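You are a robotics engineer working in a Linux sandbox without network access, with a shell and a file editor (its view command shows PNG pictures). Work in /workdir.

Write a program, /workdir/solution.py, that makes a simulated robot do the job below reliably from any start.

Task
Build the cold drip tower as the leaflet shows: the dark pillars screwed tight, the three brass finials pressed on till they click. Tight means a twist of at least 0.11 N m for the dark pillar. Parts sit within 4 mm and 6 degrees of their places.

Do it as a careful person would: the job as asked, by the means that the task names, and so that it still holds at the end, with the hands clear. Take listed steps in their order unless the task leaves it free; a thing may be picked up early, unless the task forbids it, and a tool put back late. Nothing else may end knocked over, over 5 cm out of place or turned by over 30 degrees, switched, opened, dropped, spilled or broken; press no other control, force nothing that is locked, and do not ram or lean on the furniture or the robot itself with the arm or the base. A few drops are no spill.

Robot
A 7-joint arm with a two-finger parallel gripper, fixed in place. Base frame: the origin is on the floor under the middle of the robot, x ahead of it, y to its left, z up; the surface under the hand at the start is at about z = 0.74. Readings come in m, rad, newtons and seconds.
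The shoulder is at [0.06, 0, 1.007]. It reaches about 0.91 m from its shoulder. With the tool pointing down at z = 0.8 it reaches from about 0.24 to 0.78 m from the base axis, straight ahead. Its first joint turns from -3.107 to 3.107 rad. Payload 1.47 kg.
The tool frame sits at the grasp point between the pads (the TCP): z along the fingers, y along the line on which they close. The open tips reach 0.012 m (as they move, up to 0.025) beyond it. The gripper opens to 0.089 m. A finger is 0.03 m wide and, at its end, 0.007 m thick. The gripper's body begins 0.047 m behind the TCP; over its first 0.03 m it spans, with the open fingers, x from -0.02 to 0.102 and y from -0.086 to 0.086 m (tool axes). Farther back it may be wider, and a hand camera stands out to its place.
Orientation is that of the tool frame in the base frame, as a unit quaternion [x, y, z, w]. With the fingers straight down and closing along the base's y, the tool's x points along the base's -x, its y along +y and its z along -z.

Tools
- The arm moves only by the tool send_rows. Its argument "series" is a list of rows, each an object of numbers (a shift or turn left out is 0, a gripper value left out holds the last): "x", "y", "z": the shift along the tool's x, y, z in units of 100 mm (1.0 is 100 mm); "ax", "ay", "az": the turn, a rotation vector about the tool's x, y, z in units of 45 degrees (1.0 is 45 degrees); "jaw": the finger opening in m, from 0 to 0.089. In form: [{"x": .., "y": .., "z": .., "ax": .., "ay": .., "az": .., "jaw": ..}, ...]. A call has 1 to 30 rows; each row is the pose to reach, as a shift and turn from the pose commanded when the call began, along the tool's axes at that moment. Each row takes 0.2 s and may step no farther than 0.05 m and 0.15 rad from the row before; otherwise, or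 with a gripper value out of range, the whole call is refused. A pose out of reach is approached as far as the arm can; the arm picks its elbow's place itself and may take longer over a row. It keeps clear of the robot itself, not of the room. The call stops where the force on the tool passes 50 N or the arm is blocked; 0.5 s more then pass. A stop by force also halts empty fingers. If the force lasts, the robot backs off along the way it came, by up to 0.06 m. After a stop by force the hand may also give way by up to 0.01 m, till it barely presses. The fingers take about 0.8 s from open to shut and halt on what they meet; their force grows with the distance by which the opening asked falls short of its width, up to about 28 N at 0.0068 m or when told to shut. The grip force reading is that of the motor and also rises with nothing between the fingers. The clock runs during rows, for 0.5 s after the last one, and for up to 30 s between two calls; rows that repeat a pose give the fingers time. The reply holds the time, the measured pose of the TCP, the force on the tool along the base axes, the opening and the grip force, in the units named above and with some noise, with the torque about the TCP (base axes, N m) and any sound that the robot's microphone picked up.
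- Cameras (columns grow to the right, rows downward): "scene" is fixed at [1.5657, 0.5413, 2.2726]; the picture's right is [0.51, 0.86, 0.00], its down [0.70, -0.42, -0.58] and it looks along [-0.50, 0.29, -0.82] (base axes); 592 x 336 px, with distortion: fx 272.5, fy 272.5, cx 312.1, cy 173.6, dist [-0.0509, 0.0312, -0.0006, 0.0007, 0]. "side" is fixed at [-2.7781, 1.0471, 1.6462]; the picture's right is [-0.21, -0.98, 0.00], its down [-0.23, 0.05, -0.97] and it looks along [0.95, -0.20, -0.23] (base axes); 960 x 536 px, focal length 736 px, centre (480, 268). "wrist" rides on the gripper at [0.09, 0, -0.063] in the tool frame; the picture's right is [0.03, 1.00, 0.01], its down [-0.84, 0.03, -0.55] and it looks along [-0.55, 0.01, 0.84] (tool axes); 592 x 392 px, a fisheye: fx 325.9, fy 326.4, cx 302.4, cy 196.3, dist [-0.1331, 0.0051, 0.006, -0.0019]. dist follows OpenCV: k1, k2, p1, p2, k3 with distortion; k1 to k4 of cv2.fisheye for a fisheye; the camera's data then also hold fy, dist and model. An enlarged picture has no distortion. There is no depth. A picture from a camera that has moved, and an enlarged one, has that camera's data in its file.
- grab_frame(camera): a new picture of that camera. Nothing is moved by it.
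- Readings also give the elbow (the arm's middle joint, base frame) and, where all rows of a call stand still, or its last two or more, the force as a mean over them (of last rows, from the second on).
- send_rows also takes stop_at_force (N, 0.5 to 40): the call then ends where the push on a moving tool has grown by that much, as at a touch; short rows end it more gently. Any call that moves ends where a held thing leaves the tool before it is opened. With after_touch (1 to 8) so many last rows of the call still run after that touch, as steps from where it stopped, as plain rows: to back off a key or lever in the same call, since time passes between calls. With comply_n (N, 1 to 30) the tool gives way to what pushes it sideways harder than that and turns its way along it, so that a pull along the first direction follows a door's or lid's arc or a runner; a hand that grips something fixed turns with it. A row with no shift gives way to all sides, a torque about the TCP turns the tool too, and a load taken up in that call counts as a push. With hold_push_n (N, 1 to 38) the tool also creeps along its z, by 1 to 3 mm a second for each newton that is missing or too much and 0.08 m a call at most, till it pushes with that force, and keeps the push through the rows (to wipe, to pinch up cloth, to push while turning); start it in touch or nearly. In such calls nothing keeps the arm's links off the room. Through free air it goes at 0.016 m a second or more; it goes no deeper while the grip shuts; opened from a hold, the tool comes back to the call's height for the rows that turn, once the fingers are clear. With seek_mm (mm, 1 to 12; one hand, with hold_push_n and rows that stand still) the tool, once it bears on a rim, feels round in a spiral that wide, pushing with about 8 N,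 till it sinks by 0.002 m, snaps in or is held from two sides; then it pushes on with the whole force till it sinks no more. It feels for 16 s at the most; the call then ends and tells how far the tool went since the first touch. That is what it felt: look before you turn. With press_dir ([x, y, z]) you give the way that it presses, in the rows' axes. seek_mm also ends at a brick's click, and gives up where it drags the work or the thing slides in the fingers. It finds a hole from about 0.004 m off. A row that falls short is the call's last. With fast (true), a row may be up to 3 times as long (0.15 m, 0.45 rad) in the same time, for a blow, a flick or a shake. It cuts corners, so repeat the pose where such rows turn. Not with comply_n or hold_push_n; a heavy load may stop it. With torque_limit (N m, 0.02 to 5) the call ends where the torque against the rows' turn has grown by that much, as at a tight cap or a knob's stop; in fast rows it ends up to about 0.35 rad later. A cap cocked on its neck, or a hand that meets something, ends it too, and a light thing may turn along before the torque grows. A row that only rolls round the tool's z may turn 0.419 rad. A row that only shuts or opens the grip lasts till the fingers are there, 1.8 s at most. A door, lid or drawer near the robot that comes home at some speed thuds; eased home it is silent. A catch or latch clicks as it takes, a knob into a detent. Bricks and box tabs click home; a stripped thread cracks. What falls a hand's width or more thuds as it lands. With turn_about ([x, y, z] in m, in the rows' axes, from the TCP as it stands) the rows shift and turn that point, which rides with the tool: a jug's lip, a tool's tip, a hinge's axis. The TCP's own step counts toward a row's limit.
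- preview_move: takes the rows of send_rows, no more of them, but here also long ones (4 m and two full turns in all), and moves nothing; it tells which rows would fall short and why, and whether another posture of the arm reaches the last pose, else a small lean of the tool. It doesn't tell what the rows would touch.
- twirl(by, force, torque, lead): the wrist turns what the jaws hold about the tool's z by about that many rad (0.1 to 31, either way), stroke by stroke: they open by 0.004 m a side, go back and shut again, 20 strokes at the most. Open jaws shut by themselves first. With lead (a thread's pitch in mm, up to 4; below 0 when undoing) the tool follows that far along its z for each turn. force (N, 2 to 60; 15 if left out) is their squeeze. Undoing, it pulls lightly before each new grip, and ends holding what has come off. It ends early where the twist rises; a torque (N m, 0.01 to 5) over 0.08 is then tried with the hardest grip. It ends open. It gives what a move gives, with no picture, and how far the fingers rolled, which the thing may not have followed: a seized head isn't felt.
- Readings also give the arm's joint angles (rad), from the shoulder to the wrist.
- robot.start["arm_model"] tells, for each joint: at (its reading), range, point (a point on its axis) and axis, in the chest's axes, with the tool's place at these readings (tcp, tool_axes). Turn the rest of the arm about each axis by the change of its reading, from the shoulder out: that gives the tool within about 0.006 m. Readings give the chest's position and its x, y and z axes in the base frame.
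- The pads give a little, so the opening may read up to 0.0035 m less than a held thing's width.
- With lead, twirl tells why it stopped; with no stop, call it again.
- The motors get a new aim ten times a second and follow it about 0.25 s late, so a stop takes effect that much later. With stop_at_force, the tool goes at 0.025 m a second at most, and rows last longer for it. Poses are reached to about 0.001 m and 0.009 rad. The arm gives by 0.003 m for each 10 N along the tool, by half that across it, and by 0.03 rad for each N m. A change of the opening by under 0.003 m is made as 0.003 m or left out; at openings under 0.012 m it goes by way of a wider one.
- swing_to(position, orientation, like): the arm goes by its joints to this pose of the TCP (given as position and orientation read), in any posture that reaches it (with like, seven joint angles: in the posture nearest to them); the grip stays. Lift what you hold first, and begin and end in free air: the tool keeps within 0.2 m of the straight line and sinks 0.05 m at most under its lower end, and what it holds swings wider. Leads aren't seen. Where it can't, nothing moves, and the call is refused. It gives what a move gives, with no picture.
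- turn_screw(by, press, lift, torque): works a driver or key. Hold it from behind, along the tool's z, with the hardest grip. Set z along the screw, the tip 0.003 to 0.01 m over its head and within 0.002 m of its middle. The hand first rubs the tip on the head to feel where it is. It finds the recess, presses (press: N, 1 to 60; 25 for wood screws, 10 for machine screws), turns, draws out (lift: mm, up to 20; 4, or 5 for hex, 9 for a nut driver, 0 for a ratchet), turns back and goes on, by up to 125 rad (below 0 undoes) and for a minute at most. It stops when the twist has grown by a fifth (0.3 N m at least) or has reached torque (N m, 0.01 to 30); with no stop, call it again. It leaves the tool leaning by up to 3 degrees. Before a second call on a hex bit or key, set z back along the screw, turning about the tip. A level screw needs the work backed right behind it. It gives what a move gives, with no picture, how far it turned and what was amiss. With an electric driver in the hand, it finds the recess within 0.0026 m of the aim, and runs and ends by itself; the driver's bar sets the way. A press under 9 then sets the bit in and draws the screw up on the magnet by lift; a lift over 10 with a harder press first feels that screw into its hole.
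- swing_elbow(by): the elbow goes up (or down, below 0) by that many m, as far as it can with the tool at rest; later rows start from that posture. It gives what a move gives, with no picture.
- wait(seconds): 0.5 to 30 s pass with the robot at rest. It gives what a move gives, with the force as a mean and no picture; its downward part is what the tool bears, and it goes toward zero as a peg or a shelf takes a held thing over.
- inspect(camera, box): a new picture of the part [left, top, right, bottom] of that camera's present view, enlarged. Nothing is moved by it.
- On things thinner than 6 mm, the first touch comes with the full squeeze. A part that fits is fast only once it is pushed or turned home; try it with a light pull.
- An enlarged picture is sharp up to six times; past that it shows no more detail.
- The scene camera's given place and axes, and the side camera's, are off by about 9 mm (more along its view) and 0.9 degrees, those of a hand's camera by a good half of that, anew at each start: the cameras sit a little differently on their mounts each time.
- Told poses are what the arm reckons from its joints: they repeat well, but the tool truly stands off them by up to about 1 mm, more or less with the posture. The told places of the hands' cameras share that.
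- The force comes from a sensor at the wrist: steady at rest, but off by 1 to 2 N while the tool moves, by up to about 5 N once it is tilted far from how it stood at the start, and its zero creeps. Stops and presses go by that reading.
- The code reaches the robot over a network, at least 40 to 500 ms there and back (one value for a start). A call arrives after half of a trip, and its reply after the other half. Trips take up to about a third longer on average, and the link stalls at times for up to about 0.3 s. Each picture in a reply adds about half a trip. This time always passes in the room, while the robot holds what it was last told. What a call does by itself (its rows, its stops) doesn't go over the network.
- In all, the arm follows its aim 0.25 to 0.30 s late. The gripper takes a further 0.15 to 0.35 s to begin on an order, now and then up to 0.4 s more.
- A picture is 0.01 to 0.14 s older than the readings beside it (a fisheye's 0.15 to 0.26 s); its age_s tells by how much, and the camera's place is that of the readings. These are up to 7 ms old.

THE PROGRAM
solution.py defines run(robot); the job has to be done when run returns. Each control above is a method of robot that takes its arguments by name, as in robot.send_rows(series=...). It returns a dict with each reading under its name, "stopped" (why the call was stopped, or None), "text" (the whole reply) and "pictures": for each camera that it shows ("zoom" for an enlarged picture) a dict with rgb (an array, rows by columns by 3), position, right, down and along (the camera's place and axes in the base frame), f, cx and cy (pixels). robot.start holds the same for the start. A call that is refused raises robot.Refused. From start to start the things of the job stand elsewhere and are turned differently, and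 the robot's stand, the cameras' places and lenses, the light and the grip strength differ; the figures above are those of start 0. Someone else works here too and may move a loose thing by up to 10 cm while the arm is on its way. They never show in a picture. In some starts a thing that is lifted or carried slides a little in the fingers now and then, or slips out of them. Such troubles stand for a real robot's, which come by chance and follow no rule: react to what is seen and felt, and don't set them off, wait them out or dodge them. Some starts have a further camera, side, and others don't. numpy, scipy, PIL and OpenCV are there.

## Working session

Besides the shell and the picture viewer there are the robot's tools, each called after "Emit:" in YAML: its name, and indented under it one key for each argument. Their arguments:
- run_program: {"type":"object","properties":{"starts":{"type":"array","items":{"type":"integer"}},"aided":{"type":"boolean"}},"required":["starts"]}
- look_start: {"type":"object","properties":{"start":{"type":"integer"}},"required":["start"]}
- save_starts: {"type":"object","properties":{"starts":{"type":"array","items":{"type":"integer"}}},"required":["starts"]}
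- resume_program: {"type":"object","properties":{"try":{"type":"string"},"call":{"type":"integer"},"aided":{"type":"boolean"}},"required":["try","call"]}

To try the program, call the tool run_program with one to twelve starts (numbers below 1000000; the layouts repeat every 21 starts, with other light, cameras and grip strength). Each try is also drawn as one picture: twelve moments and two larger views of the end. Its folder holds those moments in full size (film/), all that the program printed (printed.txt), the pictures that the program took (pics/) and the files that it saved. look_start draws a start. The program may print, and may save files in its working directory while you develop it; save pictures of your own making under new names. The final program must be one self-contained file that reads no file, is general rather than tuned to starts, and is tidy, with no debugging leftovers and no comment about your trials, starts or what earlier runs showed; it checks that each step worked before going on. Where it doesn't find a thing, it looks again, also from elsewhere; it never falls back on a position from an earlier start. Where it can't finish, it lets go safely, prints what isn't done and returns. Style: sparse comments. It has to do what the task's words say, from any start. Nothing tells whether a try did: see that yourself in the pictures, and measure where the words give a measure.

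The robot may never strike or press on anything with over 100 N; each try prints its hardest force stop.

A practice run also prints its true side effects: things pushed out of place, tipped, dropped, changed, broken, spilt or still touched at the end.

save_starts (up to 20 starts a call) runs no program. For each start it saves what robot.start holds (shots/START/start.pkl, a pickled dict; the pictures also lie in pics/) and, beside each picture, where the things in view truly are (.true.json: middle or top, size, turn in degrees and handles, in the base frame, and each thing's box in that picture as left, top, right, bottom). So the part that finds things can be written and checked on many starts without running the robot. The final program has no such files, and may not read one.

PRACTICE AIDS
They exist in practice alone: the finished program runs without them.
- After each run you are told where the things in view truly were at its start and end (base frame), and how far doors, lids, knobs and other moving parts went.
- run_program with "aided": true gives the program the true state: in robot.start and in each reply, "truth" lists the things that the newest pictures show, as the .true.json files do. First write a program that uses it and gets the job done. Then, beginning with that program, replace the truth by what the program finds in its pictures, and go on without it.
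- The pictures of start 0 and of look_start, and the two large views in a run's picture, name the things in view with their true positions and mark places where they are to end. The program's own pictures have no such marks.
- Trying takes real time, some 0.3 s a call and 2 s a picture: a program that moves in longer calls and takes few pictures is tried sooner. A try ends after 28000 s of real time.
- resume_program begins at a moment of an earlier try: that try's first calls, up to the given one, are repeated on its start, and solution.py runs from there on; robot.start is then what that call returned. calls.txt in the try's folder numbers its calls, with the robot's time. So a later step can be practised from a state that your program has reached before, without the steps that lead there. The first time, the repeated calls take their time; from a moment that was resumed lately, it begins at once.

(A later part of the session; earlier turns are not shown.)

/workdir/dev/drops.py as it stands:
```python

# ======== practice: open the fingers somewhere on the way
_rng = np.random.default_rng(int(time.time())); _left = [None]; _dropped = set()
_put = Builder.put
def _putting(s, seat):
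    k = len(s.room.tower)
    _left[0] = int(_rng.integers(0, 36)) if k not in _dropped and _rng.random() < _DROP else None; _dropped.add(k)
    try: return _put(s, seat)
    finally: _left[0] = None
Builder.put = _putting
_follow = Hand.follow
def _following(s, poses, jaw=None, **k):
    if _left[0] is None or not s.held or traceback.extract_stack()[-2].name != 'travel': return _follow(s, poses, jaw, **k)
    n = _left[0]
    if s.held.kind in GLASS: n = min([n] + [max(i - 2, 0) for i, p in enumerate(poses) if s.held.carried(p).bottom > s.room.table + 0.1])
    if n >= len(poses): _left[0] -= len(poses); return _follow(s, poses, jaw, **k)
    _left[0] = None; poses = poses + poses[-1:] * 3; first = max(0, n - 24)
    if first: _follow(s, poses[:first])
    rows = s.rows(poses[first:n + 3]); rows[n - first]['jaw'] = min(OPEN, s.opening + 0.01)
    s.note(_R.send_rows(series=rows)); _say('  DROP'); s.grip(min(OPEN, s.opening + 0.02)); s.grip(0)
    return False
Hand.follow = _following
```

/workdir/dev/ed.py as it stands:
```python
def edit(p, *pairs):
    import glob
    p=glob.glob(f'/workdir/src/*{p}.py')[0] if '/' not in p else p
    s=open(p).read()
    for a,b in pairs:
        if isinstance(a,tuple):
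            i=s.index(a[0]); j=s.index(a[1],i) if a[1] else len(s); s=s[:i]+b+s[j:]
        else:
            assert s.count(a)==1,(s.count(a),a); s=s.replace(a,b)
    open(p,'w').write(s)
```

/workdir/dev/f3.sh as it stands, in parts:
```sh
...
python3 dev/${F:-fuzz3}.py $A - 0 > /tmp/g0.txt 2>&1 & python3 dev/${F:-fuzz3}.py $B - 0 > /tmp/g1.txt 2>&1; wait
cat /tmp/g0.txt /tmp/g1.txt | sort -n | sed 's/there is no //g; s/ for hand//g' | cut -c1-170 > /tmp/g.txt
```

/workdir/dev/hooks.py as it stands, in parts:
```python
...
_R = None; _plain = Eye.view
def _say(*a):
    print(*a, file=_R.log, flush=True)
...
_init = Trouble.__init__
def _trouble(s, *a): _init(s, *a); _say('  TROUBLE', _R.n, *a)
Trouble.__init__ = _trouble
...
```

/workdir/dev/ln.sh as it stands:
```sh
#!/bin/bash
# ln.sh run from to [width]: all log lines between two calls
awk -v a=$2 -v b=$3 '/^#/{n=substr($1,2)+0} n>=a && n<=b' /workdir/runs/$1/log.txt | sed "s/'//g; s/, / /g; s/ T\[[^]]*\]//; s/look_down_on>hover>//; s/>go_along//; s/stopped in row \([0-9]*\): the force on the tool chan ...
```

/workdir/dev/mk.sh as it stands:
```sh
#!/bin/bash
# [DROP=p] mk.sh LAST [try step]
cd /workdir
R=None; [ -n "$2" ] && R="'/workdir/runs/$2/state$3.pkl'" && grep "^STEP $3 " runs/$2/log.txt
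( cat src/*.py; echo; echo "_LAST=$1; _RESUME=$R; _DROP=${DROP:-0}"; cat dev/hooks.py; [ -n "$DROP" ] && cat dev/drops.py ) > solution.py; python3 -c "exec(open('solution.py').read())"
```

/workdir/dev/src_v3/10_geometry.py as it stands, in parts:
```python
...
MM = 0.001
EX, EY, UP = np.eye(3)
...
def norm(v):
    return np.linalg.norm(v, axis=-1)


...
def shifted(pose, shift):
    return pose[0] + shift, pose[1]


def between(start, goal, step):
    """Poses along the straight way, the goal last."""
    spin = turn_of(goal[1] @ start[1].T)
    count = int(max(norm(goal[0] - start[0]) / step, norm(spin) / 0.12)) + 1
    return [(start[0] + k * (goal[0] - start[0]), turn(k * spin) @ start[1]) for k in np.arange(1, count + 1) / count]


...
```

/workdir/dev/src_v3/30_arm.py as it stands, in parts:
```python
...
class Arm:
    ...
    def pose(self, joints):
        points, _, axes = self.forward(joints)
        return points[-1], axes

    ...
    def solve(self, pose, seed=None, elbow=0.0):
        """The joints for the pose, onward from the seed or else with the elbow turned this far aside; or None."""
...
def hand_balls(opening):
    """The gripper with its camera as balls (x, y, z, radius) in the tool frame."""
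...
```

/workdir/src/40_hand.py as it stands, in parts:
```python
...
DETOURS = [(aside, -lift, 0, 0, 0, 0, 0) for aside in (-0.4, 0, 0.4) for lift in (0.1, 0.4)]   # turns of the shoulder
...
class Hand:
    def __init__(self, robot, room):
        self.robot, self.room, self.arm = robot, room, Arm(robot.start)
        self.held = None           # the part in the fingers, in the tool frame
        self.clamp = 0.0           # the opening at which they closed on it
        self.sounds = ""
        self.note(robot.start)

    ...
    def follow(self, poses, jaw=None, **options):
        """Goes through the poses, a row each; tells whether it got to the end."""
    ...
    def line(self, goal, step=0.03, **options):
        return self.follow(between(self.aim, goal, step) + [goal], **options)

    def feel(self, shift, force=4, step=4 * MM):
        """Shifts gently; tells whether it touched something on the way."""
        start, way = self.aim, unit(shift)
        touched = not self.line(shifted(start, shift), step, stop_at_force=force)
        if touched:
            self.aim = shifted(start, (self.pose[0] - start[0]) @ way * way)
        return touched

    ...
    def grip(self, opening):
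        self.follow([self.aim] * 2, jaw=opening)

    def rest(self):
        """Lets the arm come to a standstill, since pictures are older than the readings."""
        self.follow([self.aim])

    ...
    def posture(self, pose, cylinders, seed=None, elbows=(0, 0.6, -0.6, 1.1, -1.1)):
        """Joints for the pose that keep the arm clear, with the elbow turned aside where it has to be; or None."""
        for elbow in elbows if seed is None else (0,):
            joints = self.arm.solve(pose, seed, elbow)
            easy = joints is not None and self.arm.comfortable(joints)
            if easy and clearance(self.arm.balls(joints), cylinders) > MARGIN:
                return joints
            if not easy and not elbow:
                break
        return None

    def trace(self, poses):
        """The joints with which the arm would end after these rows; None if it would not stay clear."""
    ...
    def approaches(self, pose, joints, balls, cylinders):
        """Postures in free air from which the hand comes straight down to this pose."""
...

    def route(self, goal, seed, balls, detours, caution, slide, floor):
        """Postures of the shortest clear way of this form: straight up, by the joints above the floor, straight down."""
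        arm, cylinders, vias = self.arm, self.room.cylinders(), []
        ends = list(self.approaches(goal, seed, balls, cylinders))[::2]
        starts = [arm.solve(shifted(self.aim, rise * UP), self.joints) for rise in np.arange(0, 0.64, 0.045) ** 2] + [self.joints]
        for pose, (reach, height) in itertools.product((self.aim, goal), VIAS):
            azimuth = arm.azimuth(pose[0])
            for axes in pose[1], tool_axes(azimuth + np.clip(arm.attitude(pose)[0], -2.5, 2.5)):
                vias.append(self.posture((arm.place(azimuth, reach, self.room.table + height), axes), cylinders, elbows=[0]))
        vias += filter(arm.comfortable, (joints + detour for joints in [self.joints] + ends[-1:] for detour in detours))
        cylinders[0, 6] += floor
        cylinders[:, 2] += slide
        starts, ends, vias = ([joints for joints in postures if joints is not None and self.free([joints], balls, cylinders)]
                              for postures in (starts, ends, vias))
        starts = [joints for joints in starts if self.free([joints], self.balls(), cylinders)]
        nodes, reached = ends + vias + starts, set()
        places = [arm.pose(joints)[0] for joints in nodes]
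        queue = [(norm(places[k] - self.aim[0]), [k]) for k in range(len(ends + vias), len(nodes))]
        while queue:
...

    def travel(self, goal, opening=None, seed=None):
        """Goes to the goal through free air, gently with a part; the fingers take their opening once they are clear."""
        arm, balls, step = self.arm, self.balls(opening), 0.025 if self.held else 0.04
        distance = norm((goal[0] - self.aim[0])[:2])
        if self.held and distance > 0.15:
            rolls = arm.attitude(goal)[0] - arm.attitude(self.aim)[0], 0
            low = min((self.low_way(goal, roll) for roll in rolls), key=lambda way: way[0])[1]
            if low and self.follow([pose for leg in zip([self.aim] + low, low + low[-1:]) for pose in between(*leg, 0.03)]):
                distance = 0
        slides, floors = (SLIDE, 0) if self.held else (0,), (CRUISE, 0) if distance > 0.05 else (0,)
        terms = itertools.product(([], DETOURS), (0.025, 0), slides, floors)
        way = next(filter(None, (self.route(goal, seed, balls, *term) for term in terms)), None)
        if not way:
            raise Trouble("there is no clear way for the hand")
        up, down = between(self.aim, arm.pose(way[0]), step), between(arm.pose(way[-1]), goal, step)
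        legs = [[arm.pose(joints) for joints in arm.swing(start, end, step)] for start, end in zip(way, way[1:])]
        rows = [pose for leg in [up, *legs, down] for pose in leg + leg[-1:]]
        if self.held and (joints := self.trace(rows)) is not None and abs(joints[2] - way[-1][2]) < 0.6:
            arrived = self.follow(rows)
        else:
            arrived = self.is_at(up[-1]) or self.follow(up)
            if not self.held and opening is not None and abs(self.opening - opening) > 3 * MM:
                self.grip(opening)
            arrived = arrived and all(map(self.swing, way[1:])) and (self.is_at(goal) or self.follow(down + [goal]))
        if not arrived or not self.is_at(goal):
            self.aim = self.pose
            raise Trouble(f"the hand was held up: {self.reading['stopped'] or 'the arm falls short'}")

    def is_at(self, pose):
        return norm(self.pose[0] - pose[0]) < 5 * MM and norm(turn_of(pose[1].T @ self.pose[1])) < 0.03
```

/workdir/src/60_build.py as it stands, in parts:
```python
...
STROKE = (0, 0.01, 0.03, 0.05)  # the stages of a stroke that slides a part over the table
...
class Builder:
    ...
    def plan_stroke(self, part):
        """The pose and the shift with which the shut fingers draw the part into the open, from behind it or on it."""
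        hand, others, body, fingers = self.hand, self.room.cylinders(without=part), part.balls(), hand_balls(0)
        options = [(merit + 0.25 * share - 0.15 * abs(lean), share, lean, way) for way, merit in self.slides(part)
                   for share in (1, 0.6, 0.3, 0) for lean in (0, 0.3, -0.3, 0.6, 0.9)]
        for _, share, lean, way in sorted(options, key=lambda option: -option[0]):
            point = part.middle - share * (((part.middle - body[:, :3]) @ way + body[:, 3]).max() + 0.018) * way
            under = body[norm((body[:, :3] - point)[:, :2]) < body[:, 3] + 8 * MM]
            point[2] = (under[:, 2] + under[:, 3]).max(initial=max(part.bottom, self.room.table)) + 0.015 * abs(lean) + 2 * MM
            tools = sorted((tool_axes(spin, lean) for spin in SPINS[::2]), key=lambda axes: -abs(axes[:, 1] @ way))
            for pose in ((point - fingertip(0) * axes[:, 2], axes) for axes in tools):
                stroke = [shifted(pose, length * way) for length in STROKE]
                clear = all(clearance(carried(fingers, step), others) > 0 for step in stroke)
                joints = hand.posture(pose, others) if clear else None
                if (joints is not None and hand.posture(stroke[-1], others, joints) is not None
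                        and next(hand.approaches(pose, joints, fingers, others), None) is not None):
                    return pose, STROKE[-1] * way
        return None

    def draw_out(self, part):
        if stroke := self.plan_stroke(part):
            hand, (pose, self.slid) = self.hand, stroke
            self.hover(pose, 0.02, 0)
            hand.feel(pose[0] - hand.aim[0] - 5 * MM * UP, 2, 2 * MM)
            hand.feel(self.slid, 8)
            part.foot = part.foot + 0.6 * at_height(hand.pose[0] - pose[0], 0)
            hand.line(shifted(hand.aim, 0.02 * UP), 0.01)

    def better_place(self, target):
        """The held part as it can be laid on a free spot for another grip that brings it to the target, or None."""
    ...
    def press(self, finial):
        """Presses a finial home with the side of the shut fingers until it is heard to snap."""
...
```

```bash
cd /workdir && grep -v "^#" runs/059_start133/log.txt | cut -c1-200; grep "^#" runs/059_start133/log.txt | head -12 | cut -c1-170
```

```text
STEP 10 pale pillar after call 558 cpu 1
  confirm 562 pale None
  examine 574 pale (0.38, '[553.0,-385.0,827.0]', 0) -> None [(0.37, '[575.0,-391.0,755.0]', 92)]
  TROUBLE 574 there is no pale pillar where one seemed to be
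  measure 583 shelf True 0.94 [548.0,-189.2,866.0] moved [0.1,-0.4,0.0] axis [-0.0,0.0] spin 173.6
  strays 599 [(0.31, '[484.0,-406.0,766.0]', 108), (0.32, '[492.0,-441.0,760.0]', 95), (0.28, '[511.0,-316.0,791.0]', 144), (0.61, '[643.0,-186.0,759.0]', 105), (0.24, '[607.0,-518.0,750.0]', 93), (0.
  examine 618 pale (0.61, '[643.0,-186.0,759.0]', 105) -> (0.82, '[644.0,-182.0,747.0]', 90) 
  seek 618 done
  examine 635 pale (0.82, '[644.0,-182.0,747.0]', 90) -> (0.84, '[644.0,-182.0,747.0]', 90) 
  TROUBLE 644 the pale pillar cannot be gripped where it is
  TROUBLE 646 there is no clear way for the hand
  TROUBLE 646 there is no clear way for the hand
  TROUBLE 646 there is no clear way for the hand
  TROUBLE 646 there is no clear way for the hand
  TROUBLE 646 there is no clear way for the hand
  TROUBLE 646 there is no clear way for the hand
  TROUBLE 646 there is no clear way for the hand
  TROUBLE 646 there is no clear way for the hand
  TROUBLE 646 there is no clear way for the hand
  TROUBLE 646 there is no clear way for the hand
  TROUBLE 646 there is no clear way for the hand
  TROUBLE 646 there is no clear way for the hand
  TROUBLE 646 there is no clear way for the hand
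  TROUBLE 646 there is no clear way for the hand
  TROUBLE 646 there is no clear way for the hand
  TROUBLE 646 there is no clear way for the hand
  TROUBLE 646 there is no clear way for the hand
  TROUBLE 646 there is no clear way for the hand
  TROUBLE 646 there is no clear way for the hand
  TROUBLE 646 there is no clear way for the hand
  TROUBLE 646 there is no clear way for the hand
  TROUBLE 646 there is no clear way for the hand
  TROUBLE 646 there is no clear way for the hand
  TROUBLE 646 there is no clear way for the hand
  TROUBLE 646 there is no clear way for the hand
  TROUBLE 646 there is no clear way for the hand
  TROUBLE 646 there is no clear way for the hand
  TROUBLE 646 there is no clear way for the hand
  TROUBLE 646 there is no clear way for the hand
  TROUBLE 646 there is no clear way for the hand
  TROUBLE 646 there is no clear way for the hand
  TROUBLE 646 there is no clear way for the hand
  TROUBLE 646 there is no clear way for the hand
  TROUBLE 646 there is no clear way for the hand
  TROUBLE 646 there is no clear way for the hand
  TROUBLE 646 there is no clear way for the hand
  TROUBLE 646 there is no clear way for the hand
  TROUBLE 646 there is no clear way for the hand
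  TROUBLE 646 there is no clear way for the hand
  TROUBLE 646 there is no clear way for the hand
  TROUBLE 646 there is no clear way for the hand
  TROUBLE 646 there is no clear way for the hand
  TROUBLE 646 there is no clear way for the hand
  TROUBLE 646 there is no clear way for the hand
  TROUBLE 646 there is no clear way for the hand
  TROUBLE 646 there is no clear way for the hand
  TROUBLE 646 there is no clear way for the hand
  TROUBLE 646 there is no clear way for the hand
  TROUBLE 646 there is no clear way for the hand
  TROUBLE 646 there is no clear way for the hand
  TROUBLE 646 there is no clear way for the hand
  TROUBLE 646 there is no clear way for the hand
  TROUBLE 646 there is no clear way for the hand
  TROUBLE 646 there is no clear way for the hand
  TROUBLE 646 there is no clear way for the hand
  TROUBLE 646 there is no clear way for the hand
  TROUBLE 646 there is no clear way for the hand
  TROUBLE 646 there is no clear way for the hand
  TROUBLE 646 there is no clear way for the hand
  TROUBLE 646 there is no clear way for the hand
  examine 646 pale (0.84, '[652.0,-153.0,747.0]', 90) -> None 
  TROUBLE 646 there is no pale pillar where one seemed to be
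  TROUBLE 648 there is no clear way for the hand
  TROUBLE 648 there is no clear way for the hand
  TROUBLE 648 there is no clear way for the hand
  TROUBLE 648 there is no clear way for the hand
  TROUBLE 648 there is no clear way for the hand
  TROUBLE 648 there is no clear way for the hand
  TROUBLE 648 there is no clear way for the hand
  TROUBLE 648 there is no clear way for the hand
  TROUBLE 648 there is no clear way for the hand
  TROUBLE 648 there is no clear way for the hand
  TROUBLE 648 there is no clear way for the hand
  TROUBLE 648 there is no clear way for the hand
  TROUBLE 648 there is no clear way for the hand
  TROUBLE 648 there is no clear way for the hand
  TROUBLE 648 there is no clear way for the hand
  TROUBLE 648 there is no clear way for the hand
  TROUBLE 648 there is no clear way for the hand
  TROUBLE 648 there is no clear way for the hand
  TROUBLE 648 there is no clear way for the hand
  TROUBLE 648 there is no clear way for the hand
  TROUBLE 648 there is no clear way for the hand
  TROUBLE 648 there is no clear way for the hand
  TROUBLE 648 there is no clear way for the hand
  TROUBLE 648 there is no clear way for the hand
  TROUBLE 648 there is no clear way for the hand
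  TROUBLE 648 there is no clear way for the hand
  TROUBLE 648 there is no clear way for the hand
  TROUBLE 648 there is no clear way for the hand
  TROUBLE 648 there is no clear way for the hand
  TROUBLE 648 there is no clear way for the hand
  seek 648 done
  TROUBLE 648 there is no clear way for the hand
  TROUBLE 648 there is no clear way for the hand
  TROUBLE 648 there is no clear way for the hand
  TROUBLE 648 there is no clear way for the hand
  TROUBLE 648 there is no clear way for the hand
  TROUBLE 648 there is no clear way for the hand
  TROUBLE 648 there is no clear way for the hand
  TROUBLE 648 there is no clear way for the hand
  TROUBLE 648 there is no clear way for the hand
  TROUBLE 648 there is no clear way for the hand
  TROUBLE 648 there is no clear way for the hand
  TROUBLE 648 there is no clear way for the hand
  TROUBLE 648 there is no clear way for the hand
  TROUBLE 648 there is no clear way for the hand
  TROUBLE 648 there is no clear way for the hand
  TROUBLE 648 there is no clear way for the hand
  TROUBLE 648 there is no clear way for the hand
  TROUBLE 648 there is no clear way for the hand
  TROUBLE 648 there is no clear way for the hand
  TROUBLE 648 there is no clear way for the hand
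  TROUBLE 648 there is no clear way for the hand
  TROUBLE 648 there is no clear way for the hand
  TROUBLE 648 there is no clear way for the hand
  TROUBLE 648 there is no clear way for the hand
  TROUBLE 648 there is no clear way for the hand
  TROUBLE 648 there is no clear way for the hand
  TROUBLE 648 there is no clear way for the hand
  TROUBLE 648 there is no clear way for the hand
  seek 648 done
  TROUBLE 648 there is no clear way for the hand
  TROUBLE 648 there is no clear way for the hand
  TROUBLE 648 there is no clear way for the hand
  TROUBLE 648 there is no clear way for the hand
  TROUBLE 648 there is no clear way for the hand
  TROUBLE 648 there is no clear way for the hand
  TROUBLE 648 there is no clear way for the hand
  TROUBLE 648 there is no clear way for the hand
  TROUBLE 648 there is no clear way for the hand
  TROUBLE 648 there is no clear way for the hand
  TROUBLE 648 there is no clear way for the hand
  TROUBLE 648 there is no clear way for the hand
  TROUBLE 648 there is no clear way for the hand
  TROUBLE 648 there is no clear way for the hand
  TROUBLE 648 there is no clear way for the hand
  TROUBLE 648 there is no clear way for the hand
  TROUBLE 648 there is no clear way for the hand
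  TROUBLE 648 there is no clear way for the hand
  TROUBLE 648 there is no clear way for the hand
  TROUBLE 648 there is no clear way for the hand
  TROUBLE 648 there is no clear way for the hand
  TROUBLE 648 there is no clear way for the hand
  TROUBLE 648 there is no clear way for the hand
  TROUBLE 648 there is no clear way for the hand
  TROUBLE 648 there is no clear way for the hand
  TROUBLE 648 there is no clear way for the hand
  TROUBLE 648 there is no clear way for the hand
  TROUBLE 648 there is no clear way for the hand
  seek 648 done
  TROUBLE 648 there is no clear way for the hand
END 648
#559 1197s fetch>locate>look_down_on>hover>travel>swing swing_to  p[554.3,-383.9,1008.2] F[-0.4,-0.6,-0.1] T[0.06,-0.06,-0.02] w88.8 q[-0.7,0.6,-0.0,1.2,0.0,1.4,0.0] 
#560 1199s fetch>locate>look_down_on>hover>travel 2  p[553.3,-385.0,968.9] F[-0.6,-0.5,0.2] T[0.05,-0.1,-0.01] w88.8 q[-0.7,0.6,-0.0,1.3,0.0,1.3,0.0] 
#561 1200s fetch>locate>confirm>zoom>rest 1  p[553.3,-384.9,968.8] F[-0.6,-0.6,0.2] T[0.06,-0.09,-0.01] w88.8 q[-0.7,0.6,-0.0,1.3,0.0,1.3,0.0] 
#563 1204s fetch>locate>examine>go>travel>swing swing_to  p[538.8,-393.6,1023.2] F[-0.6,-0.6,0.1] T[0.06,-0.08,-0.01] w88.8 q[-0.7,0.5,0.0,1.3,0.1,1.3,2.2] 
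#564 1205s fetch>locate>examine>zoom>rest 1  p[538.8,-393.8,1022.8] F[-0.5,-0.5,0.1] T[0.05,-0.07,-0.01] w88.8 q[-0.7,0.5,0.0,1.3,0.1,1.3,2.2] 
#566 1208s fetch>locate>examine>go>travel>swing swing_to  p[560.0,-400.3,1022.8] F[-0.4,-0.4,0.2] T[0.03,-0.08,-0.02] w88.8 q[-0.7,0.8,0.0,0.7,0.1,1.7,0.8] 
#567 1209s fetch>locate>examine>zoom>rest 1  p[559.8,-400.3,1023.0] F[-0.5,-0.4,0.2] T[0.03,-0.07,-0.02] w88.8 q[-0.7,0.8,0.0,0.7,0.1,1.7,0.8] 
#569 1212s fetch>locate>examine>go>travel>swing swing_to  p[568.2,-378.3,1023.1] F[-0.2,-0.2,0.2] T[0.0,-0.05,-0.01] w88.8 q[-0.6,0.7,0.0,0.8,-0.1,1.7,-0.7] 
#570 1214s fetch>locate>examine>zoom>rest 1  p[568.0,-378.6,1022.6] F[-0.4,-0.4,0.1] T[0.03,-0.07,-0.02] w88.8 q[-0.6,0.7,0.0,0.8,-0.1,1.7,-0.7] 
#572 1217s fetch>locate>examine>go>travel>swing swing_to  p[546.7,-370.4,1023.0] F[-0.5,-0.4,0.1] T[0.03,-0.07,0.01] w88.8 q[-0.6,0.4,0.0,1.3,-0.1,1.3,-2.2] 
#573 1218s fetch>locate>examine>zoom>rest 1  p[547.0,-370.4,1022.8] F[-0.5,-0.4,0.1] T[0.03,-0.05,0.01] w88.8 q[-0.6,0.4,0.0,1.3,-0.1,1.3,-2.2] 
#575 1228s recover>release>grip 2  p[546.9,-370.4,1022.8] F[-0.5,-0.4,0.1] T[0.04,-0.06,0.01] w88.8 q[-0.6,0.4,0.0,1.3,-0.1,1.3,-2.2] 
```

```bash
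cd /workdir && dev/ln.sh 059_start133 636 648 170 | grep "^#"
```

```text
#636 1350s fetch>pick>make_room>draw_out>hover>travel 1  p[619.9,-143.8,1037.9] F[-0.8,-0.5,0.1] w88.8 q[-0.3,0.3,0.1,1.5,-0.1,1.3,-2.2] 
#637 1352s ch>pick>make_room>draw_out>hover>travel>grip 2  p[619.9,-143.9,1037.8] F[-0.8,-0.5,0.1] w0.0 q[-0.3,0.3,0.1,1.5,-0.1,1.3,-2.2] 
#638 1354s h>pick>make_room>draw_out>hover>travel>swing swing_to  p[631.1,-210.4,1000.3] F[-0.8,-0.4,0.1] w0.0 q[-0.1,0.6,-0.5,1.2,0.4,1.5,-1.4] 
#639 1356s h>pick>make_room>draw_out>hover>travel>swing swing_to  p[679.4,-199.0,1032.5] F[-1.1,-0.5,0.1] w0.0 q[0.2,0.8,-1.0,1.0,0.8,1.6,-0.6] 
#640 1357s h>pick>make_room>draw_out>hover>travel>swing swing_to  p[661.7,-202.8,861.2] F[-0.4,-0.2,0.1] w0.0 q[0.2,1.1,-1.0,1.0,0.8,1.6,-0.6] 
#641 1358s h>pick>make_room>draw_out>hover>travel>swing swing_to  p[644.5,-205.7,806.7] F[-0.5,-0.3,0.0] w0.0 q[0.2,1.2,-1.0,1.0,0.8,1.6,-0.6] 
#642 1362s fetch>pick>make_room>draw_out>feel 14 {2} p[644.5,-206.0,785.3] F[-0.4,-0.5,0.5] w0.0 q[0.2,1.2,-1.0,1.0,0.8,1.6,-0.6] touch13
#643 1365s fetch>pick>make_room>draw_out>feel 14 {8} p[657.4,-157.7,785.0] F[-0.8,-0.6,0.0] w0.0 q[0.2,1.2,-1.0,1.0,0.8,1.6,-0.6] 
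#644 1367s fetch>pick>make_room>draw_out 4  p[657.1,-158.4,805.5] F[-0.7,-0.2,-0.1] w0.0 q[0.2,1.2,-1.0,1.0,0.8,1.6,-0.6] 
#645 1368s recover>release>grip 2  p[657.2,-158.2,805.3] F[-0.6,-0.3,-0.1] w12.0 q[0.2,1.2,-1.0,1.0,0.8,1.6,-0.6] 
#646 1370s recover>release 4  p[657.3,-157.8,825.3] F[-0.8,-0.4,-0.3] w12.0 q[0.2,1.2,-1.0,1.0,0.7,1.6,-0.6] 
#647 1401s recover>release>grip 2  p[657.3,-157.7,825.2] F[-0.6,-0.3,-0.1] w12.0 q[0.2,1.2,-1.0,1.0,0.7,1.6,-0.6] 
#648 1402s recover>release 4  p[657.2,-157.6,845.6] F[-0.7,-0.2,0.0] w12.0 q[0.2,1.1,-1.0,0.9,0.7,1.7,-0.5] 
```

```bash
cd /workdir && python3 - <<'EOF'
exec(open('/workdir/dev/ed.py').read())
edit('hand',
(('    def route(self','        for pose, (reach, height)'),'''    def route(self, goal, seed, opening, roundabout, caution, slide, floor):
        """Postures of the shortest clear way of this form: straight up, by the joints above the floor, straight down."""
        arm, cylinders, balls, vias = self.arm, self.room.cylinders(), self.balls(min(opening, self.opening)), []
        ends = list(self.approaches(goal, seed, self.balls(opening), cylinders))[::2]
        starts = [arm.solve(shifted(self.aim, rise * UP), self.joints) for rise in np.arange(0, 0.64, 0.045) ** 2] + [self.joints]
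'''),
('''        vias += filter(arm.comfortable, (joints + detour for joints in [self.joints] + ends[-1:] for detour in detours))
''','''        if roundabout:
            detours = (joints + detour for joints in [self.joints] + ends[-1:] for detour in DETOURS)
            vias += self.trail + list(filter(arm.comfortable, detours))
'''),
('''        self.sounds = ""
        self.note''','''        self.trail = []            # the postures of the latest way
        self.sounds = ""
        self.note'''),
(('    def travel(self','        distance = norm'),'''    def travel(self, goal, opening=None, seed=None):
        """Goes to the goal through free air, gently with a part; the fingers narrow early and widen late."""
        arm, step, opening = self.arm, 0.025 if self.held else 0.04, self.opening if opening is None or self.held else opening
'''),
('itertools.product(([], DETOURS), (0.025, 0)','itertools.product((False, True), (0.025, 0)'),
('self.route(goal, seed, balls, *term)','self.route(goal, seed, opening, *term)'),
('''        up, down = between(self.aim, arm.pose(way[0])''','''        self.trail = way
        up, down = between(self.aim, arm.pose(way[0])'''),
('''            if not self.held and opening is not None and abs(self.opening - opening) > 3 * MM:
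                self.grip(opening)
            arrived = arrived and all(map(self.swing, way[1:])) and (self.is_at(goal) or self.follow(down + [goal]))
''','''            if not self.held and opening < self.opening - 3 * MM:
                self.grip(opening)
            arrived = arrived and all(map(self.swing, way[1:]))
            if arrived and not self.held and opening > self.opening + 3 * MM:
                self.grip(opening)
            arrived = arrived and (self.is_at(goal) or self.follow(down + [goal]))
'''))
edit('build',
(('                joints = hand.posture(pose, others) if clear else None','        return None\n\n    def draw_out'),'''                joints = hand.posture(pose, others) if clear else None
                if joints is not None and all(next(hand.approaches(step, joints, fingers, others), None) is not None for step in stroke):
                    return pose, STROKE[-1] * way, 1.5 * MM * bool(len(under))
'''),
('''        """The pose and the shift with which the shut fingers draw the part into the open, from behind it or on it."""
        hand, others, body, fingers = self.hand, self.room.cylinders(without=part), part.balls(), hand_balls(0)
''','''        """How the shut fingers draw the part into the open, from behind it or on it: pose, shift and depth of press."""
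        hand, others, body, fingers = self.hand, self.room.cylinders(without=part), part.balls(), hand_balls(0)
'''),
('hand, (pose, self.slid) = self.hand, stroke','hand, (pose, self.slid, depth) = self.hand, stroke'),
('''            hand.feel(self.slid, 8)
''','''            hand.line(shifted(hand.aim, -depth * UP))
            hand.feel(self.slid, 10)
'''),
('''            hand.line(shifted(hand.aim, 0.02 * UP), 0.01)

    def better_place''','''            hand.clamp = 0.0
            hand.line(shifted(hand.aim, 0.02 * UP), 0.01)

    def better_place'''))
s=open('dev/hooks.py').read()
s=s.replace("def _trouble(s, *a): _init(s, *a); _say('  TROUBLE', _R.n, *a)","def _trouble(s, *a): _init(s, *a); any(f.name == 'go' for f in traceback.extract_stack()) and 'clear way' in a[0] or _say('  TROUBLE', _R.n, *a)")
open('dev/hooks.py','w').write(s)
EOF
dev/mk.sh 11 057_start133 99; sed -n '/    def travel/,$p' src/40_hand.py
```

```text
    def travel(self, goal, opening=None, seed=None):
        """Goes to the goal through free air, gently with a part; the fingers narrow early and widen late."""
        arm, step, opening = self.arm, 0.025 if self.held else 0.04, self.opening if opening is None or self.held else opening
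        distance = norm((goal[0] - self.aim[0])[:2])
        if self.held and distance > 0.15:
            rolls = arm.attitude(goal)[0] - arm.attitude(self.aim)[0], 0
            low = min((self.low_way(goal, roll) for roll in rolls), key=lambda way: way[0])[1]
            if low and self.follow([pose for leg in zip([self.aim] + low, low + low[-1:]) for pose in between(*leg, 0.03)]):
                distance = 0
        slides, floors = (SLIDE, 0) if self.held else (0,), (CRUISE, 0) if distance > 0.05 else (0,)
        terms = itertools.product((False, True), (0.025, 0), slides, floors)
        way = next(filter(None, (self.route(goal, seed, opening, *term) for term in terms)), None)
        if not way:
            raise Trouble("there is no clear way for the hand")
        self.trail = way
        up, down = between(self.aim, arm.pose(way[0]), step), between(arm.pose(way[-1]), goal, step)
        legs = [[arm.pose(joints) for joints in arm.swing(start, end, step)] for start, end in zip(way, way[1:])]
        rows = [pose for leg in [up, *legs, down] for pose in leg + leg[-1:]]
        if self.held and (joints := self.trace(rows)) is not None and abs(joints[2] - way[-1][2]) < 0.6:
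            arrived = self.follow(rows)
        else:
            arrived = self.is_at(up[-1]) or self.follow(up)
            if not self.held and opening < self.opening - 3 * MM:
                self.grip(opening)
            arrived = arrived and all(map(self.swing, way[1:]))
            if arrived and not self.held and opening > self.opening + 3 * MM:
                self.grip(opening)
            arrived = arrived and (self.is_at(goal) or self.follow(down + [goal]))
        if not arrived or not self.is_at(goal):
            self.aim = self.pose
            raise Trouble(f"the hand was held up: {self.reading['stopped'] or 'the arm falls short'}")

    def is_at(self, pose):
        return norm(self.pose[0] - pose[0]) < 5 * MM and norm(turn_of(pose[1].T @ self.pose[1])) < 0.03
```

Emit:
resume_program:
  try: "055_start133"
  call: 558

```text
start 133: the program ran to its end; ended at 1529 s after 169 calls; force stops 0; side effects: none; picture: runs/060_start133/film.png
truly, at the start (base frame, m): tower base middle [0.548, -0.189, 0.753], turned 84.0 degrees; glass carafe middle [0.396, -0.403, 0.78], turned 84.0 degrees; round shelf middle [0.391, 0.115, 0.755], turned -123.0 degrees; round shelf middle [0.574, 0.075, 0.755], turned -49.0 degrees; glass tube middle [0.332, -0.095, 0.777], turned -175.0 degrees; coffee basket middle [0.29, -0.223, 0.77], turned 54.0 degrees; pale pillar middle [0.537, -0.355, 0.828], turned 170.0 degrees; pale pillar middle [0.553, -0.385, 0.828], turned 72.0 degrees; pale pillar middle [0.58, -0.478, 0.828], turned 34.0 degrees; brass drip cup middle [0.563, -0.545, 0.783], turned -87.0 degrees; glass globe middle [0.438, 0.255, 0.786], turned -112.0 degrees; globe cover middle [0.623, 0.352, 0.752], turned 18.0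 degrees; dark pillar middle [0.491, -0.365, 0.813], turned -29.0 degrees; dark pillar middle [0.504, -0.421, 0.813], turned 46.0 degrees; dark pillar middle [0.518, -0.477, 0.813], turned -108.0 degrees; brass finial middle [0.313, 0.261, 0.745], turned -16.0 degrees
truly, at the end (base frame, m): tower base middle [0.548, -0.189, 0.753], turned 84.0 degrees; glass carafe middle [0.547, -0.189, 0.807], turned 124.0 degrees; round shelf middle [0.548, -0.189, 0.871], turned -156.0 degrees; round shelf middle [0.548, -0.189, 1.005], turned -36.0 degrees; glass tube middle [0.548, -0.189, 0.905], turned -175.0 degrees; coffee basket middle [0.548, -0.189, 0.922], turned 75.0 degrees; pale pillar middle [0.573, -0.246, 0.948], turned -160.0 degrees; pale pillar middle [0.585, -0.138, 0.948], turned 37.0 degrees; pale pillar middle [0.485, -0.182, 0.948], turned 54.0 degrees; brass drip cup middle [0.563, -0.545, 0.783], turned -87.0 degrees; glass globe middle [0.438, 0.255, 0.786], turned -112.0 degrees; globe cover middle [0.623, 0.352, 0.752], turned 18.0 degrees; dark pillar middle [0.585, -0.138, 0.821], turned 22.0 degrees; dark pillar middle [0.485, -0.183, 0.821], turned 165.0 degrees; brass finial middle [0.313, 0.261, 0.745], turned -16.0 degrees; brass finial middle [0.544, 0.216, 0.745], turned 145.0 degrees
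```

```bash
cd /workdir && grep -v "^#" runs/060_start133/log.txt | cut -c1-150 | uniq | head -50; grep "draw_out>feel\|draw_out [0-9]\|secure>release" runs/060_start133/log.txt | sed "s/'//g; s/ T\[[^]]*\]//; s/stopped in row \([0-9]*\): the force on the tool changed.*/touch\1/; s/stop_at_force: //; s/.*make_room>//" | cut -c1-150 | head -40
```

```text
STEP 10 pale pillar after call 558 cpu 1
  confirm 562 pale None
  examine 574 pale (0.38, '[553.0,-385.0,827.0]', 0) -> None [(0.34, '[576.0,-397.0,753.0]', 89)]
  TROUBLE 574 there is no pale pillar where one seemed to be
  measure 583 shelf True 0.94 [548.0,-189.3,866.0] moved [-0.2,-0.2,0.0] axis [-0.0,0.0] spin 173.6
  strays 599 [(0.32, '[483.0,-413.0,755.0]', 110), (0.32, '[496.0,-458.0,757.0]', 89), (0.28, '[513.0,-315.0,793.0]', 142), (0.61, '[643.0,-187.0,764.
  examine 618 pale (0.61, '[643.0,-187.0,764.0]', 109) -> (0.82, '[644.0,-182.0,747.0]', 90) 
  seek 618 done
  examine 635 pale (0.82, '[644.0,-182.0,747.0]', 90) -> (0.83, '[644.0,-182.0,747.0]', 90) 
  TROUBLE 643 the pale pillar cannot be gripped where it is
  measure 654 shelf True 0.94 [548.1,-189.3,866.0] moved [0.3,-0.3,0.0] axis [0.0,0.0] spin 173.6
  examine 670 pale (0.83, '[652.0,-153.0,747.0]', 90) -> (0.83, '[658.0,-134.0,746.0]', 90) 
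  grasp 670 pale lean 0.15 pitch 1.43 w 20
  held 680 pale 1.0 foot moved [1.9,0.1,9.6] turned [0.001,0.084,0.0]
  measure 682 shelf True 0.68 [548.1,-189.8,866.0] moved [-0.0,-0.5,0.0] axis [0.0,0.0] spin 173.4
  lowered 687 True [-0.3,0.7,1.2] F [-0.4,-0.7,0.1]
  measure 694 pale True 0.95 [585.3,-138.9,875.6] moved [-0.1,-0.2,0.0] axis [0.0,-0.0] spin -39.8
STEP 11 round shelf after call 694 cpu 64
  measure 699 pale True 0.93 [485.1,-182.7,875.6] moved [-0.3,-0.1,0.0] axis [-0.007,0.001] spin 18.5
  measure 701 pale True 1.0 [573.4,-247.0,875.6] moved [0.3,0.7,0.0] axis [-0.003,-0.002] spin 38.6
  measure 703 pale True 0.97 [585.5,-138.7,875.6] moved [0.3,0.2,0.0] axis [-0.003,0.002] spin -39.8
  confirm 707 shelf (0.98, '[576.4,73.8,756.2]', 'moved', '[1.4,-1.0,-0.2]', 'axis', '[0.002,0.003,1.0]')
  held 717 shelf 0.87 foot moved [0.3,-0.2,1.1] turned [0.002,0.005,-0.004]
  lowered 719 True [-0.5,0.5,0.8] F [-0.8,-0.3,1.0]
  measure 727 shelf True 0.88 [547.7,-189.5,999.8] moved [0.7,-0.5,0.0] axis [0.0,0.0] spin 54.9
STEP 12 brass finial after call 727 cpu 66
draw_out>feel 14 {2} p[646.8,-162.8,783.0] F[-0.4,-0.5,-0.5] w0.0 q[0.0,0.9,-0.0,1.5,-0.9,1.2,2.3] 
draw_out 2  p[647.1,-162.6,783.0] F[-1.3,0.2,3.4] w0.0 q[0.0,0.9,-0.0,1.5,-0.9,1.2,2.3] 
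draw_out>feel 14 {10} p[660.1,-115.1,783.2] F[-0.9,-1.5,3.0] w0.0 q[0.1,0.9,0.0,1.4,-0.9,1.3,2.3] 
draw_out 4  p[660.1,-114.4,801.1] F[-0.3,-0.4,-0.8] w0.0 q[0.1,0.9,0.0,1.4,-0.9,1.3,2.3] 
#688 1462s secure>release>grip 2  p[570.7,-126.6,991.9] F[-0.2,-0.7,-0.1] w31.5 q[0.1,-0.1,-0.2,2.5,-2.2,0.8,2.5] 
#689 1463s secure>release 4  p[570.2,-127.1,1012.4] F[-0.2,-0.5,-0.5] w31.5 q[0.1,-0.2,-0.2,2.5,-2.2,0.8,2.5] 
#720 1520s secure>release>grip 2  p[528.3,-146.7,1023.4] F[-0.7,-0.5,0.1] w76.5 q[-0.1,0.0,-0.2,1.8,0.0,1.3,-0.7] 
#721 1522s secure>release>feel 6 {4} p[528.2,-146.5,1015.4] F[-0.7,-0.5,0.2] w76.5 q[-0.1,0.0,-0.2,1.9,0.0,1.2,-0.7] 
#722 1523s secure>release 4  p[528.3,-146.6,1043.2] F[-0.8,-0.4,0.0] w76.5 q[-0.1,0.0,-0.2,1.8,0.0,1.3,-0.7] 
```

```bash
cd /workdir && python3 - <<'EOF'
exec(open('/workdir/dev/ed.py').read())
edit('hand',
('''        arm, step, opening = self.arm, 0.025 if self.held else 0.04, self.opening if opening is None or self.held else opening
        distance = norm((goal[0] - self.aim[0])[:2])
''','''        arm, step, distance = self.arm, 0.025 if self.held else 0.04, norm((goal[0] - self.aim[0])[:2])
        opening = self.opening if opening is None or self.held else opening
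'''),
(('''            arrived = self.is_at(up[-1]) or self.follow(up)''','        if not arrived or'),'''            arrived = ((self.is_at(up[-1]) or self.follow(up)) and self.spread(min(opening, self.opening))
                       and all(map(self.swing, way[1:])) and self.spread(opening)
                       and (self.is_at(goal) or self.follow(down + [goal])))
'''),
('''    def rest(self):''','''    def spread(self, opening):
        """Brings empty fingers to about this opening; tells whether nothing stopped that."""
        return bool(self.held) or abs(self.opening - opening) < 3 * MM or self.follow([self.aim] * 2, jaw=opening)

    def rest(self):'''))
EOF
grep -c "grip 2 .*stopped" runs/0[3-9]*/log.txt | grep -v ":0" | head; grep -h "travel>grip 2 .*[a-z]\{4\}.*$" runs/0[3-9]*/log.txt | grep -v "q\[[^]]*\] $" | head -3 | cut -c1-260
export OMP_NUM_THREADS=1 OPENBLAS_NUM_THREADS=1
(python3 dev/fuzz.py 0 42 0 > /tmp/fa.txt 2>&1; python3 dev/fuzz2.py 0 10 0 > /tmp/fb.txt 2>&1) & (python3 dev/fuzz3.py 300 520 0 > /tmp/fc.txt 2>&1); wait; echo done
```

```text
#94 272s put>bring>hover>travel>grip 2  p[303.2,-275.4,921.0] F[-0.3,-0.4,0.1] T[0.06,-0.05,-0.01] w49.6 q[-0.9,-0.3,0.1,2.5,0.0,1.0,0.0] heard: thud
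#334 684s stand_clear>hover>travel>grip 2  p[448.6,57.1,907.3] F[-0.4,-0.2,-0.5] T[0.06,-0.09,-0.01] w88.8 q[0.1,-0.3,0.0,2.5,-0.0,0.8,0.2] stops so far: 1
Still running in the background as job /tmp/bash_jobs.1000/d24521574615 (pid 18640).
```

```bash
sed 's/there is no //g; s/ for the hand//g; s/<the \([a-z ]*\) had to be laid anew[^>]*>[a-z_>]*/<\1!>/g' /tmp/fa.txt | grep -v "s ok $" | cut -c1-190; wc -l /tmp/f[abc].txt; cut -c1-150 /tmp/fb.txt; grep -v ' ok' /tmp/fc.txt | sed 's/there is no //g; s/ for hand//g' | cut -c1-170
```

```text
5 L5 r0.57 s0.93 34s ok 1 <glass globe!> 
14 L14 r0.48 s1.06 29s ok 1 <brass finial!> 
15 L15 r0.38 s1.08 40s STUCK glass carafe where one seemed to be 1 <brass finial!> |4 SEEK <glass carafe!> <glass carafe!> <glass carafe!> <glass carafe!> <glass carafe!>
16 L16 r0.40 s0.97 25s ok 13 <brass finial!> 
20 L20 r0.49 s0.95 26s ok 1 <brass finial!> 
23 L2 r0.40 s1.03 24s ok 13 <brass finial!> 
27 L6 r0.53 s0.96 28s ok 8 <the brass finial cannot be gripped where it is@fetch>clear_the_way> <the brass finial cannot be gripped where it is@fetch>clear_the_way> <the brass finial cannot 
29 L8 r0.47 s1.00 25s ok 13 <the tower is not where it was@_inst> 
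34 L13 r0.49 s1.08 25s ok 12 <brass finial!> 
35 L14 r0.45 s1.02 27s ok 8 <brass finial!> |13 <brass finial!> 
36 L15 r0.35 s1.08 39s STUCK the glass carafe had to be laid anew 4 SEEK <glass carafe!> <glass carafe!> <glass carafe!> <glass carafe!> <glass carafe!>
37 L16 r0.40 s0.95 27s ok 14 <brass finial!> 
38 L17 r0.48 s1.05 24s ok 12 <brass finial!> 
41 L20 r0.52 s0.98 30s ok 1 <brass finial!> 
   42 /tmp/fa.txt
    1 /tmp/fb.txt
  220 /tmp/fc.txt
  263 total
0 L0 r0.44 s0.97 28s ok 
339 L3 r0.57 step15 cup lying gap15 at-55 25s STUCK D155@-45 D174@-37 D191@-28 D197@-37 D177@-44 D154@-51 D141@-61 D133@-74 D131@-86 D130@-99 D135@-113
379 L1 r0.51 step17 cover lying gap2 at2 44s STUCK D106@-15 <locate:globe cover where one seemed to be> SEEK
469 L7 r0.52 step12 finial lying gap40 at2 9s STUCK D147@13 nodraw
471 L9 r0.52 step14 finial lying gap2 at31 2s STUCK nodraw
490 L7 r0.52 step14 finial lying gap40 at5 20s STUCK D150@16 D132@7 D148@17 nodraw
509 L5 r0.56 step14 finial lying gap2 at1 2s STUCK nodraw
```

```bash
sleep 420; ps aux | grep fuzz | grep -v grep | cut -c1-150; cut -c1-200 /tmp/fb.txt; grep "^27 " /tmp/fa.txt | sed 's/the brass finial//g'
```

```text
0 L0 r0.44 s0.97 28s ok 
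1 L1 r0.51 s0.93 34s ok 
2 L2 r0.38 s1.03 31s ok 14 <finial!> 
3 L3 r0.55 s1.05 38s ok 13 <globe!> ~11 
4 L4 r0.54 s1.05 39s ok 12 <globe cover!> ~3 |13 <finial!> ~14 |14 <finial!> 
5 L5 r0.57 s0.93 39s ok 1 <globe!> |13 <finial!> ~14 
6 L6 r0.53 s0.96 33s ok 14 <finial!> 
7 L7 r0.52 s0.94 33s ok 12 <globe!> ~6 |13 <finial!> ~10 |14 <finial!> 
8 L8 r0.49 s1.06 41s ok 12 <finial!> ~7 |13 <DRAW> <finial cannot be gripped where it is> <finial!> ~9 
9 L9 r0.54 s0.94 32s ok 12 <finial!> ~6 |13 <finial!> ~3 
27 L6 r0.53 s0.96 28s ok 8 < cannot be gripped where it is@fetch>clear_the_way> < cannot be gripped where it is@fetch>clear_the_way> < cannot be gripped where it is@fetch>clear_the_way> 
```

```bash
cd /workdir && dev/mk.sh 20; python3 -c "print([(n,n%21) for n in range(138,159)])"
```

```text
[(138, 12), (139, 13), (140, 14), (141, 15), (142, 16), (143, 17), (144, 18), (145, 19), (146, 20), (147, 0), (148, 1), (149, 2), (150, 3), (151, 4), (152, 5), (153, 6), (154, 7), (155, 8), (156, 9), (157, 10), (158, 11)]
```

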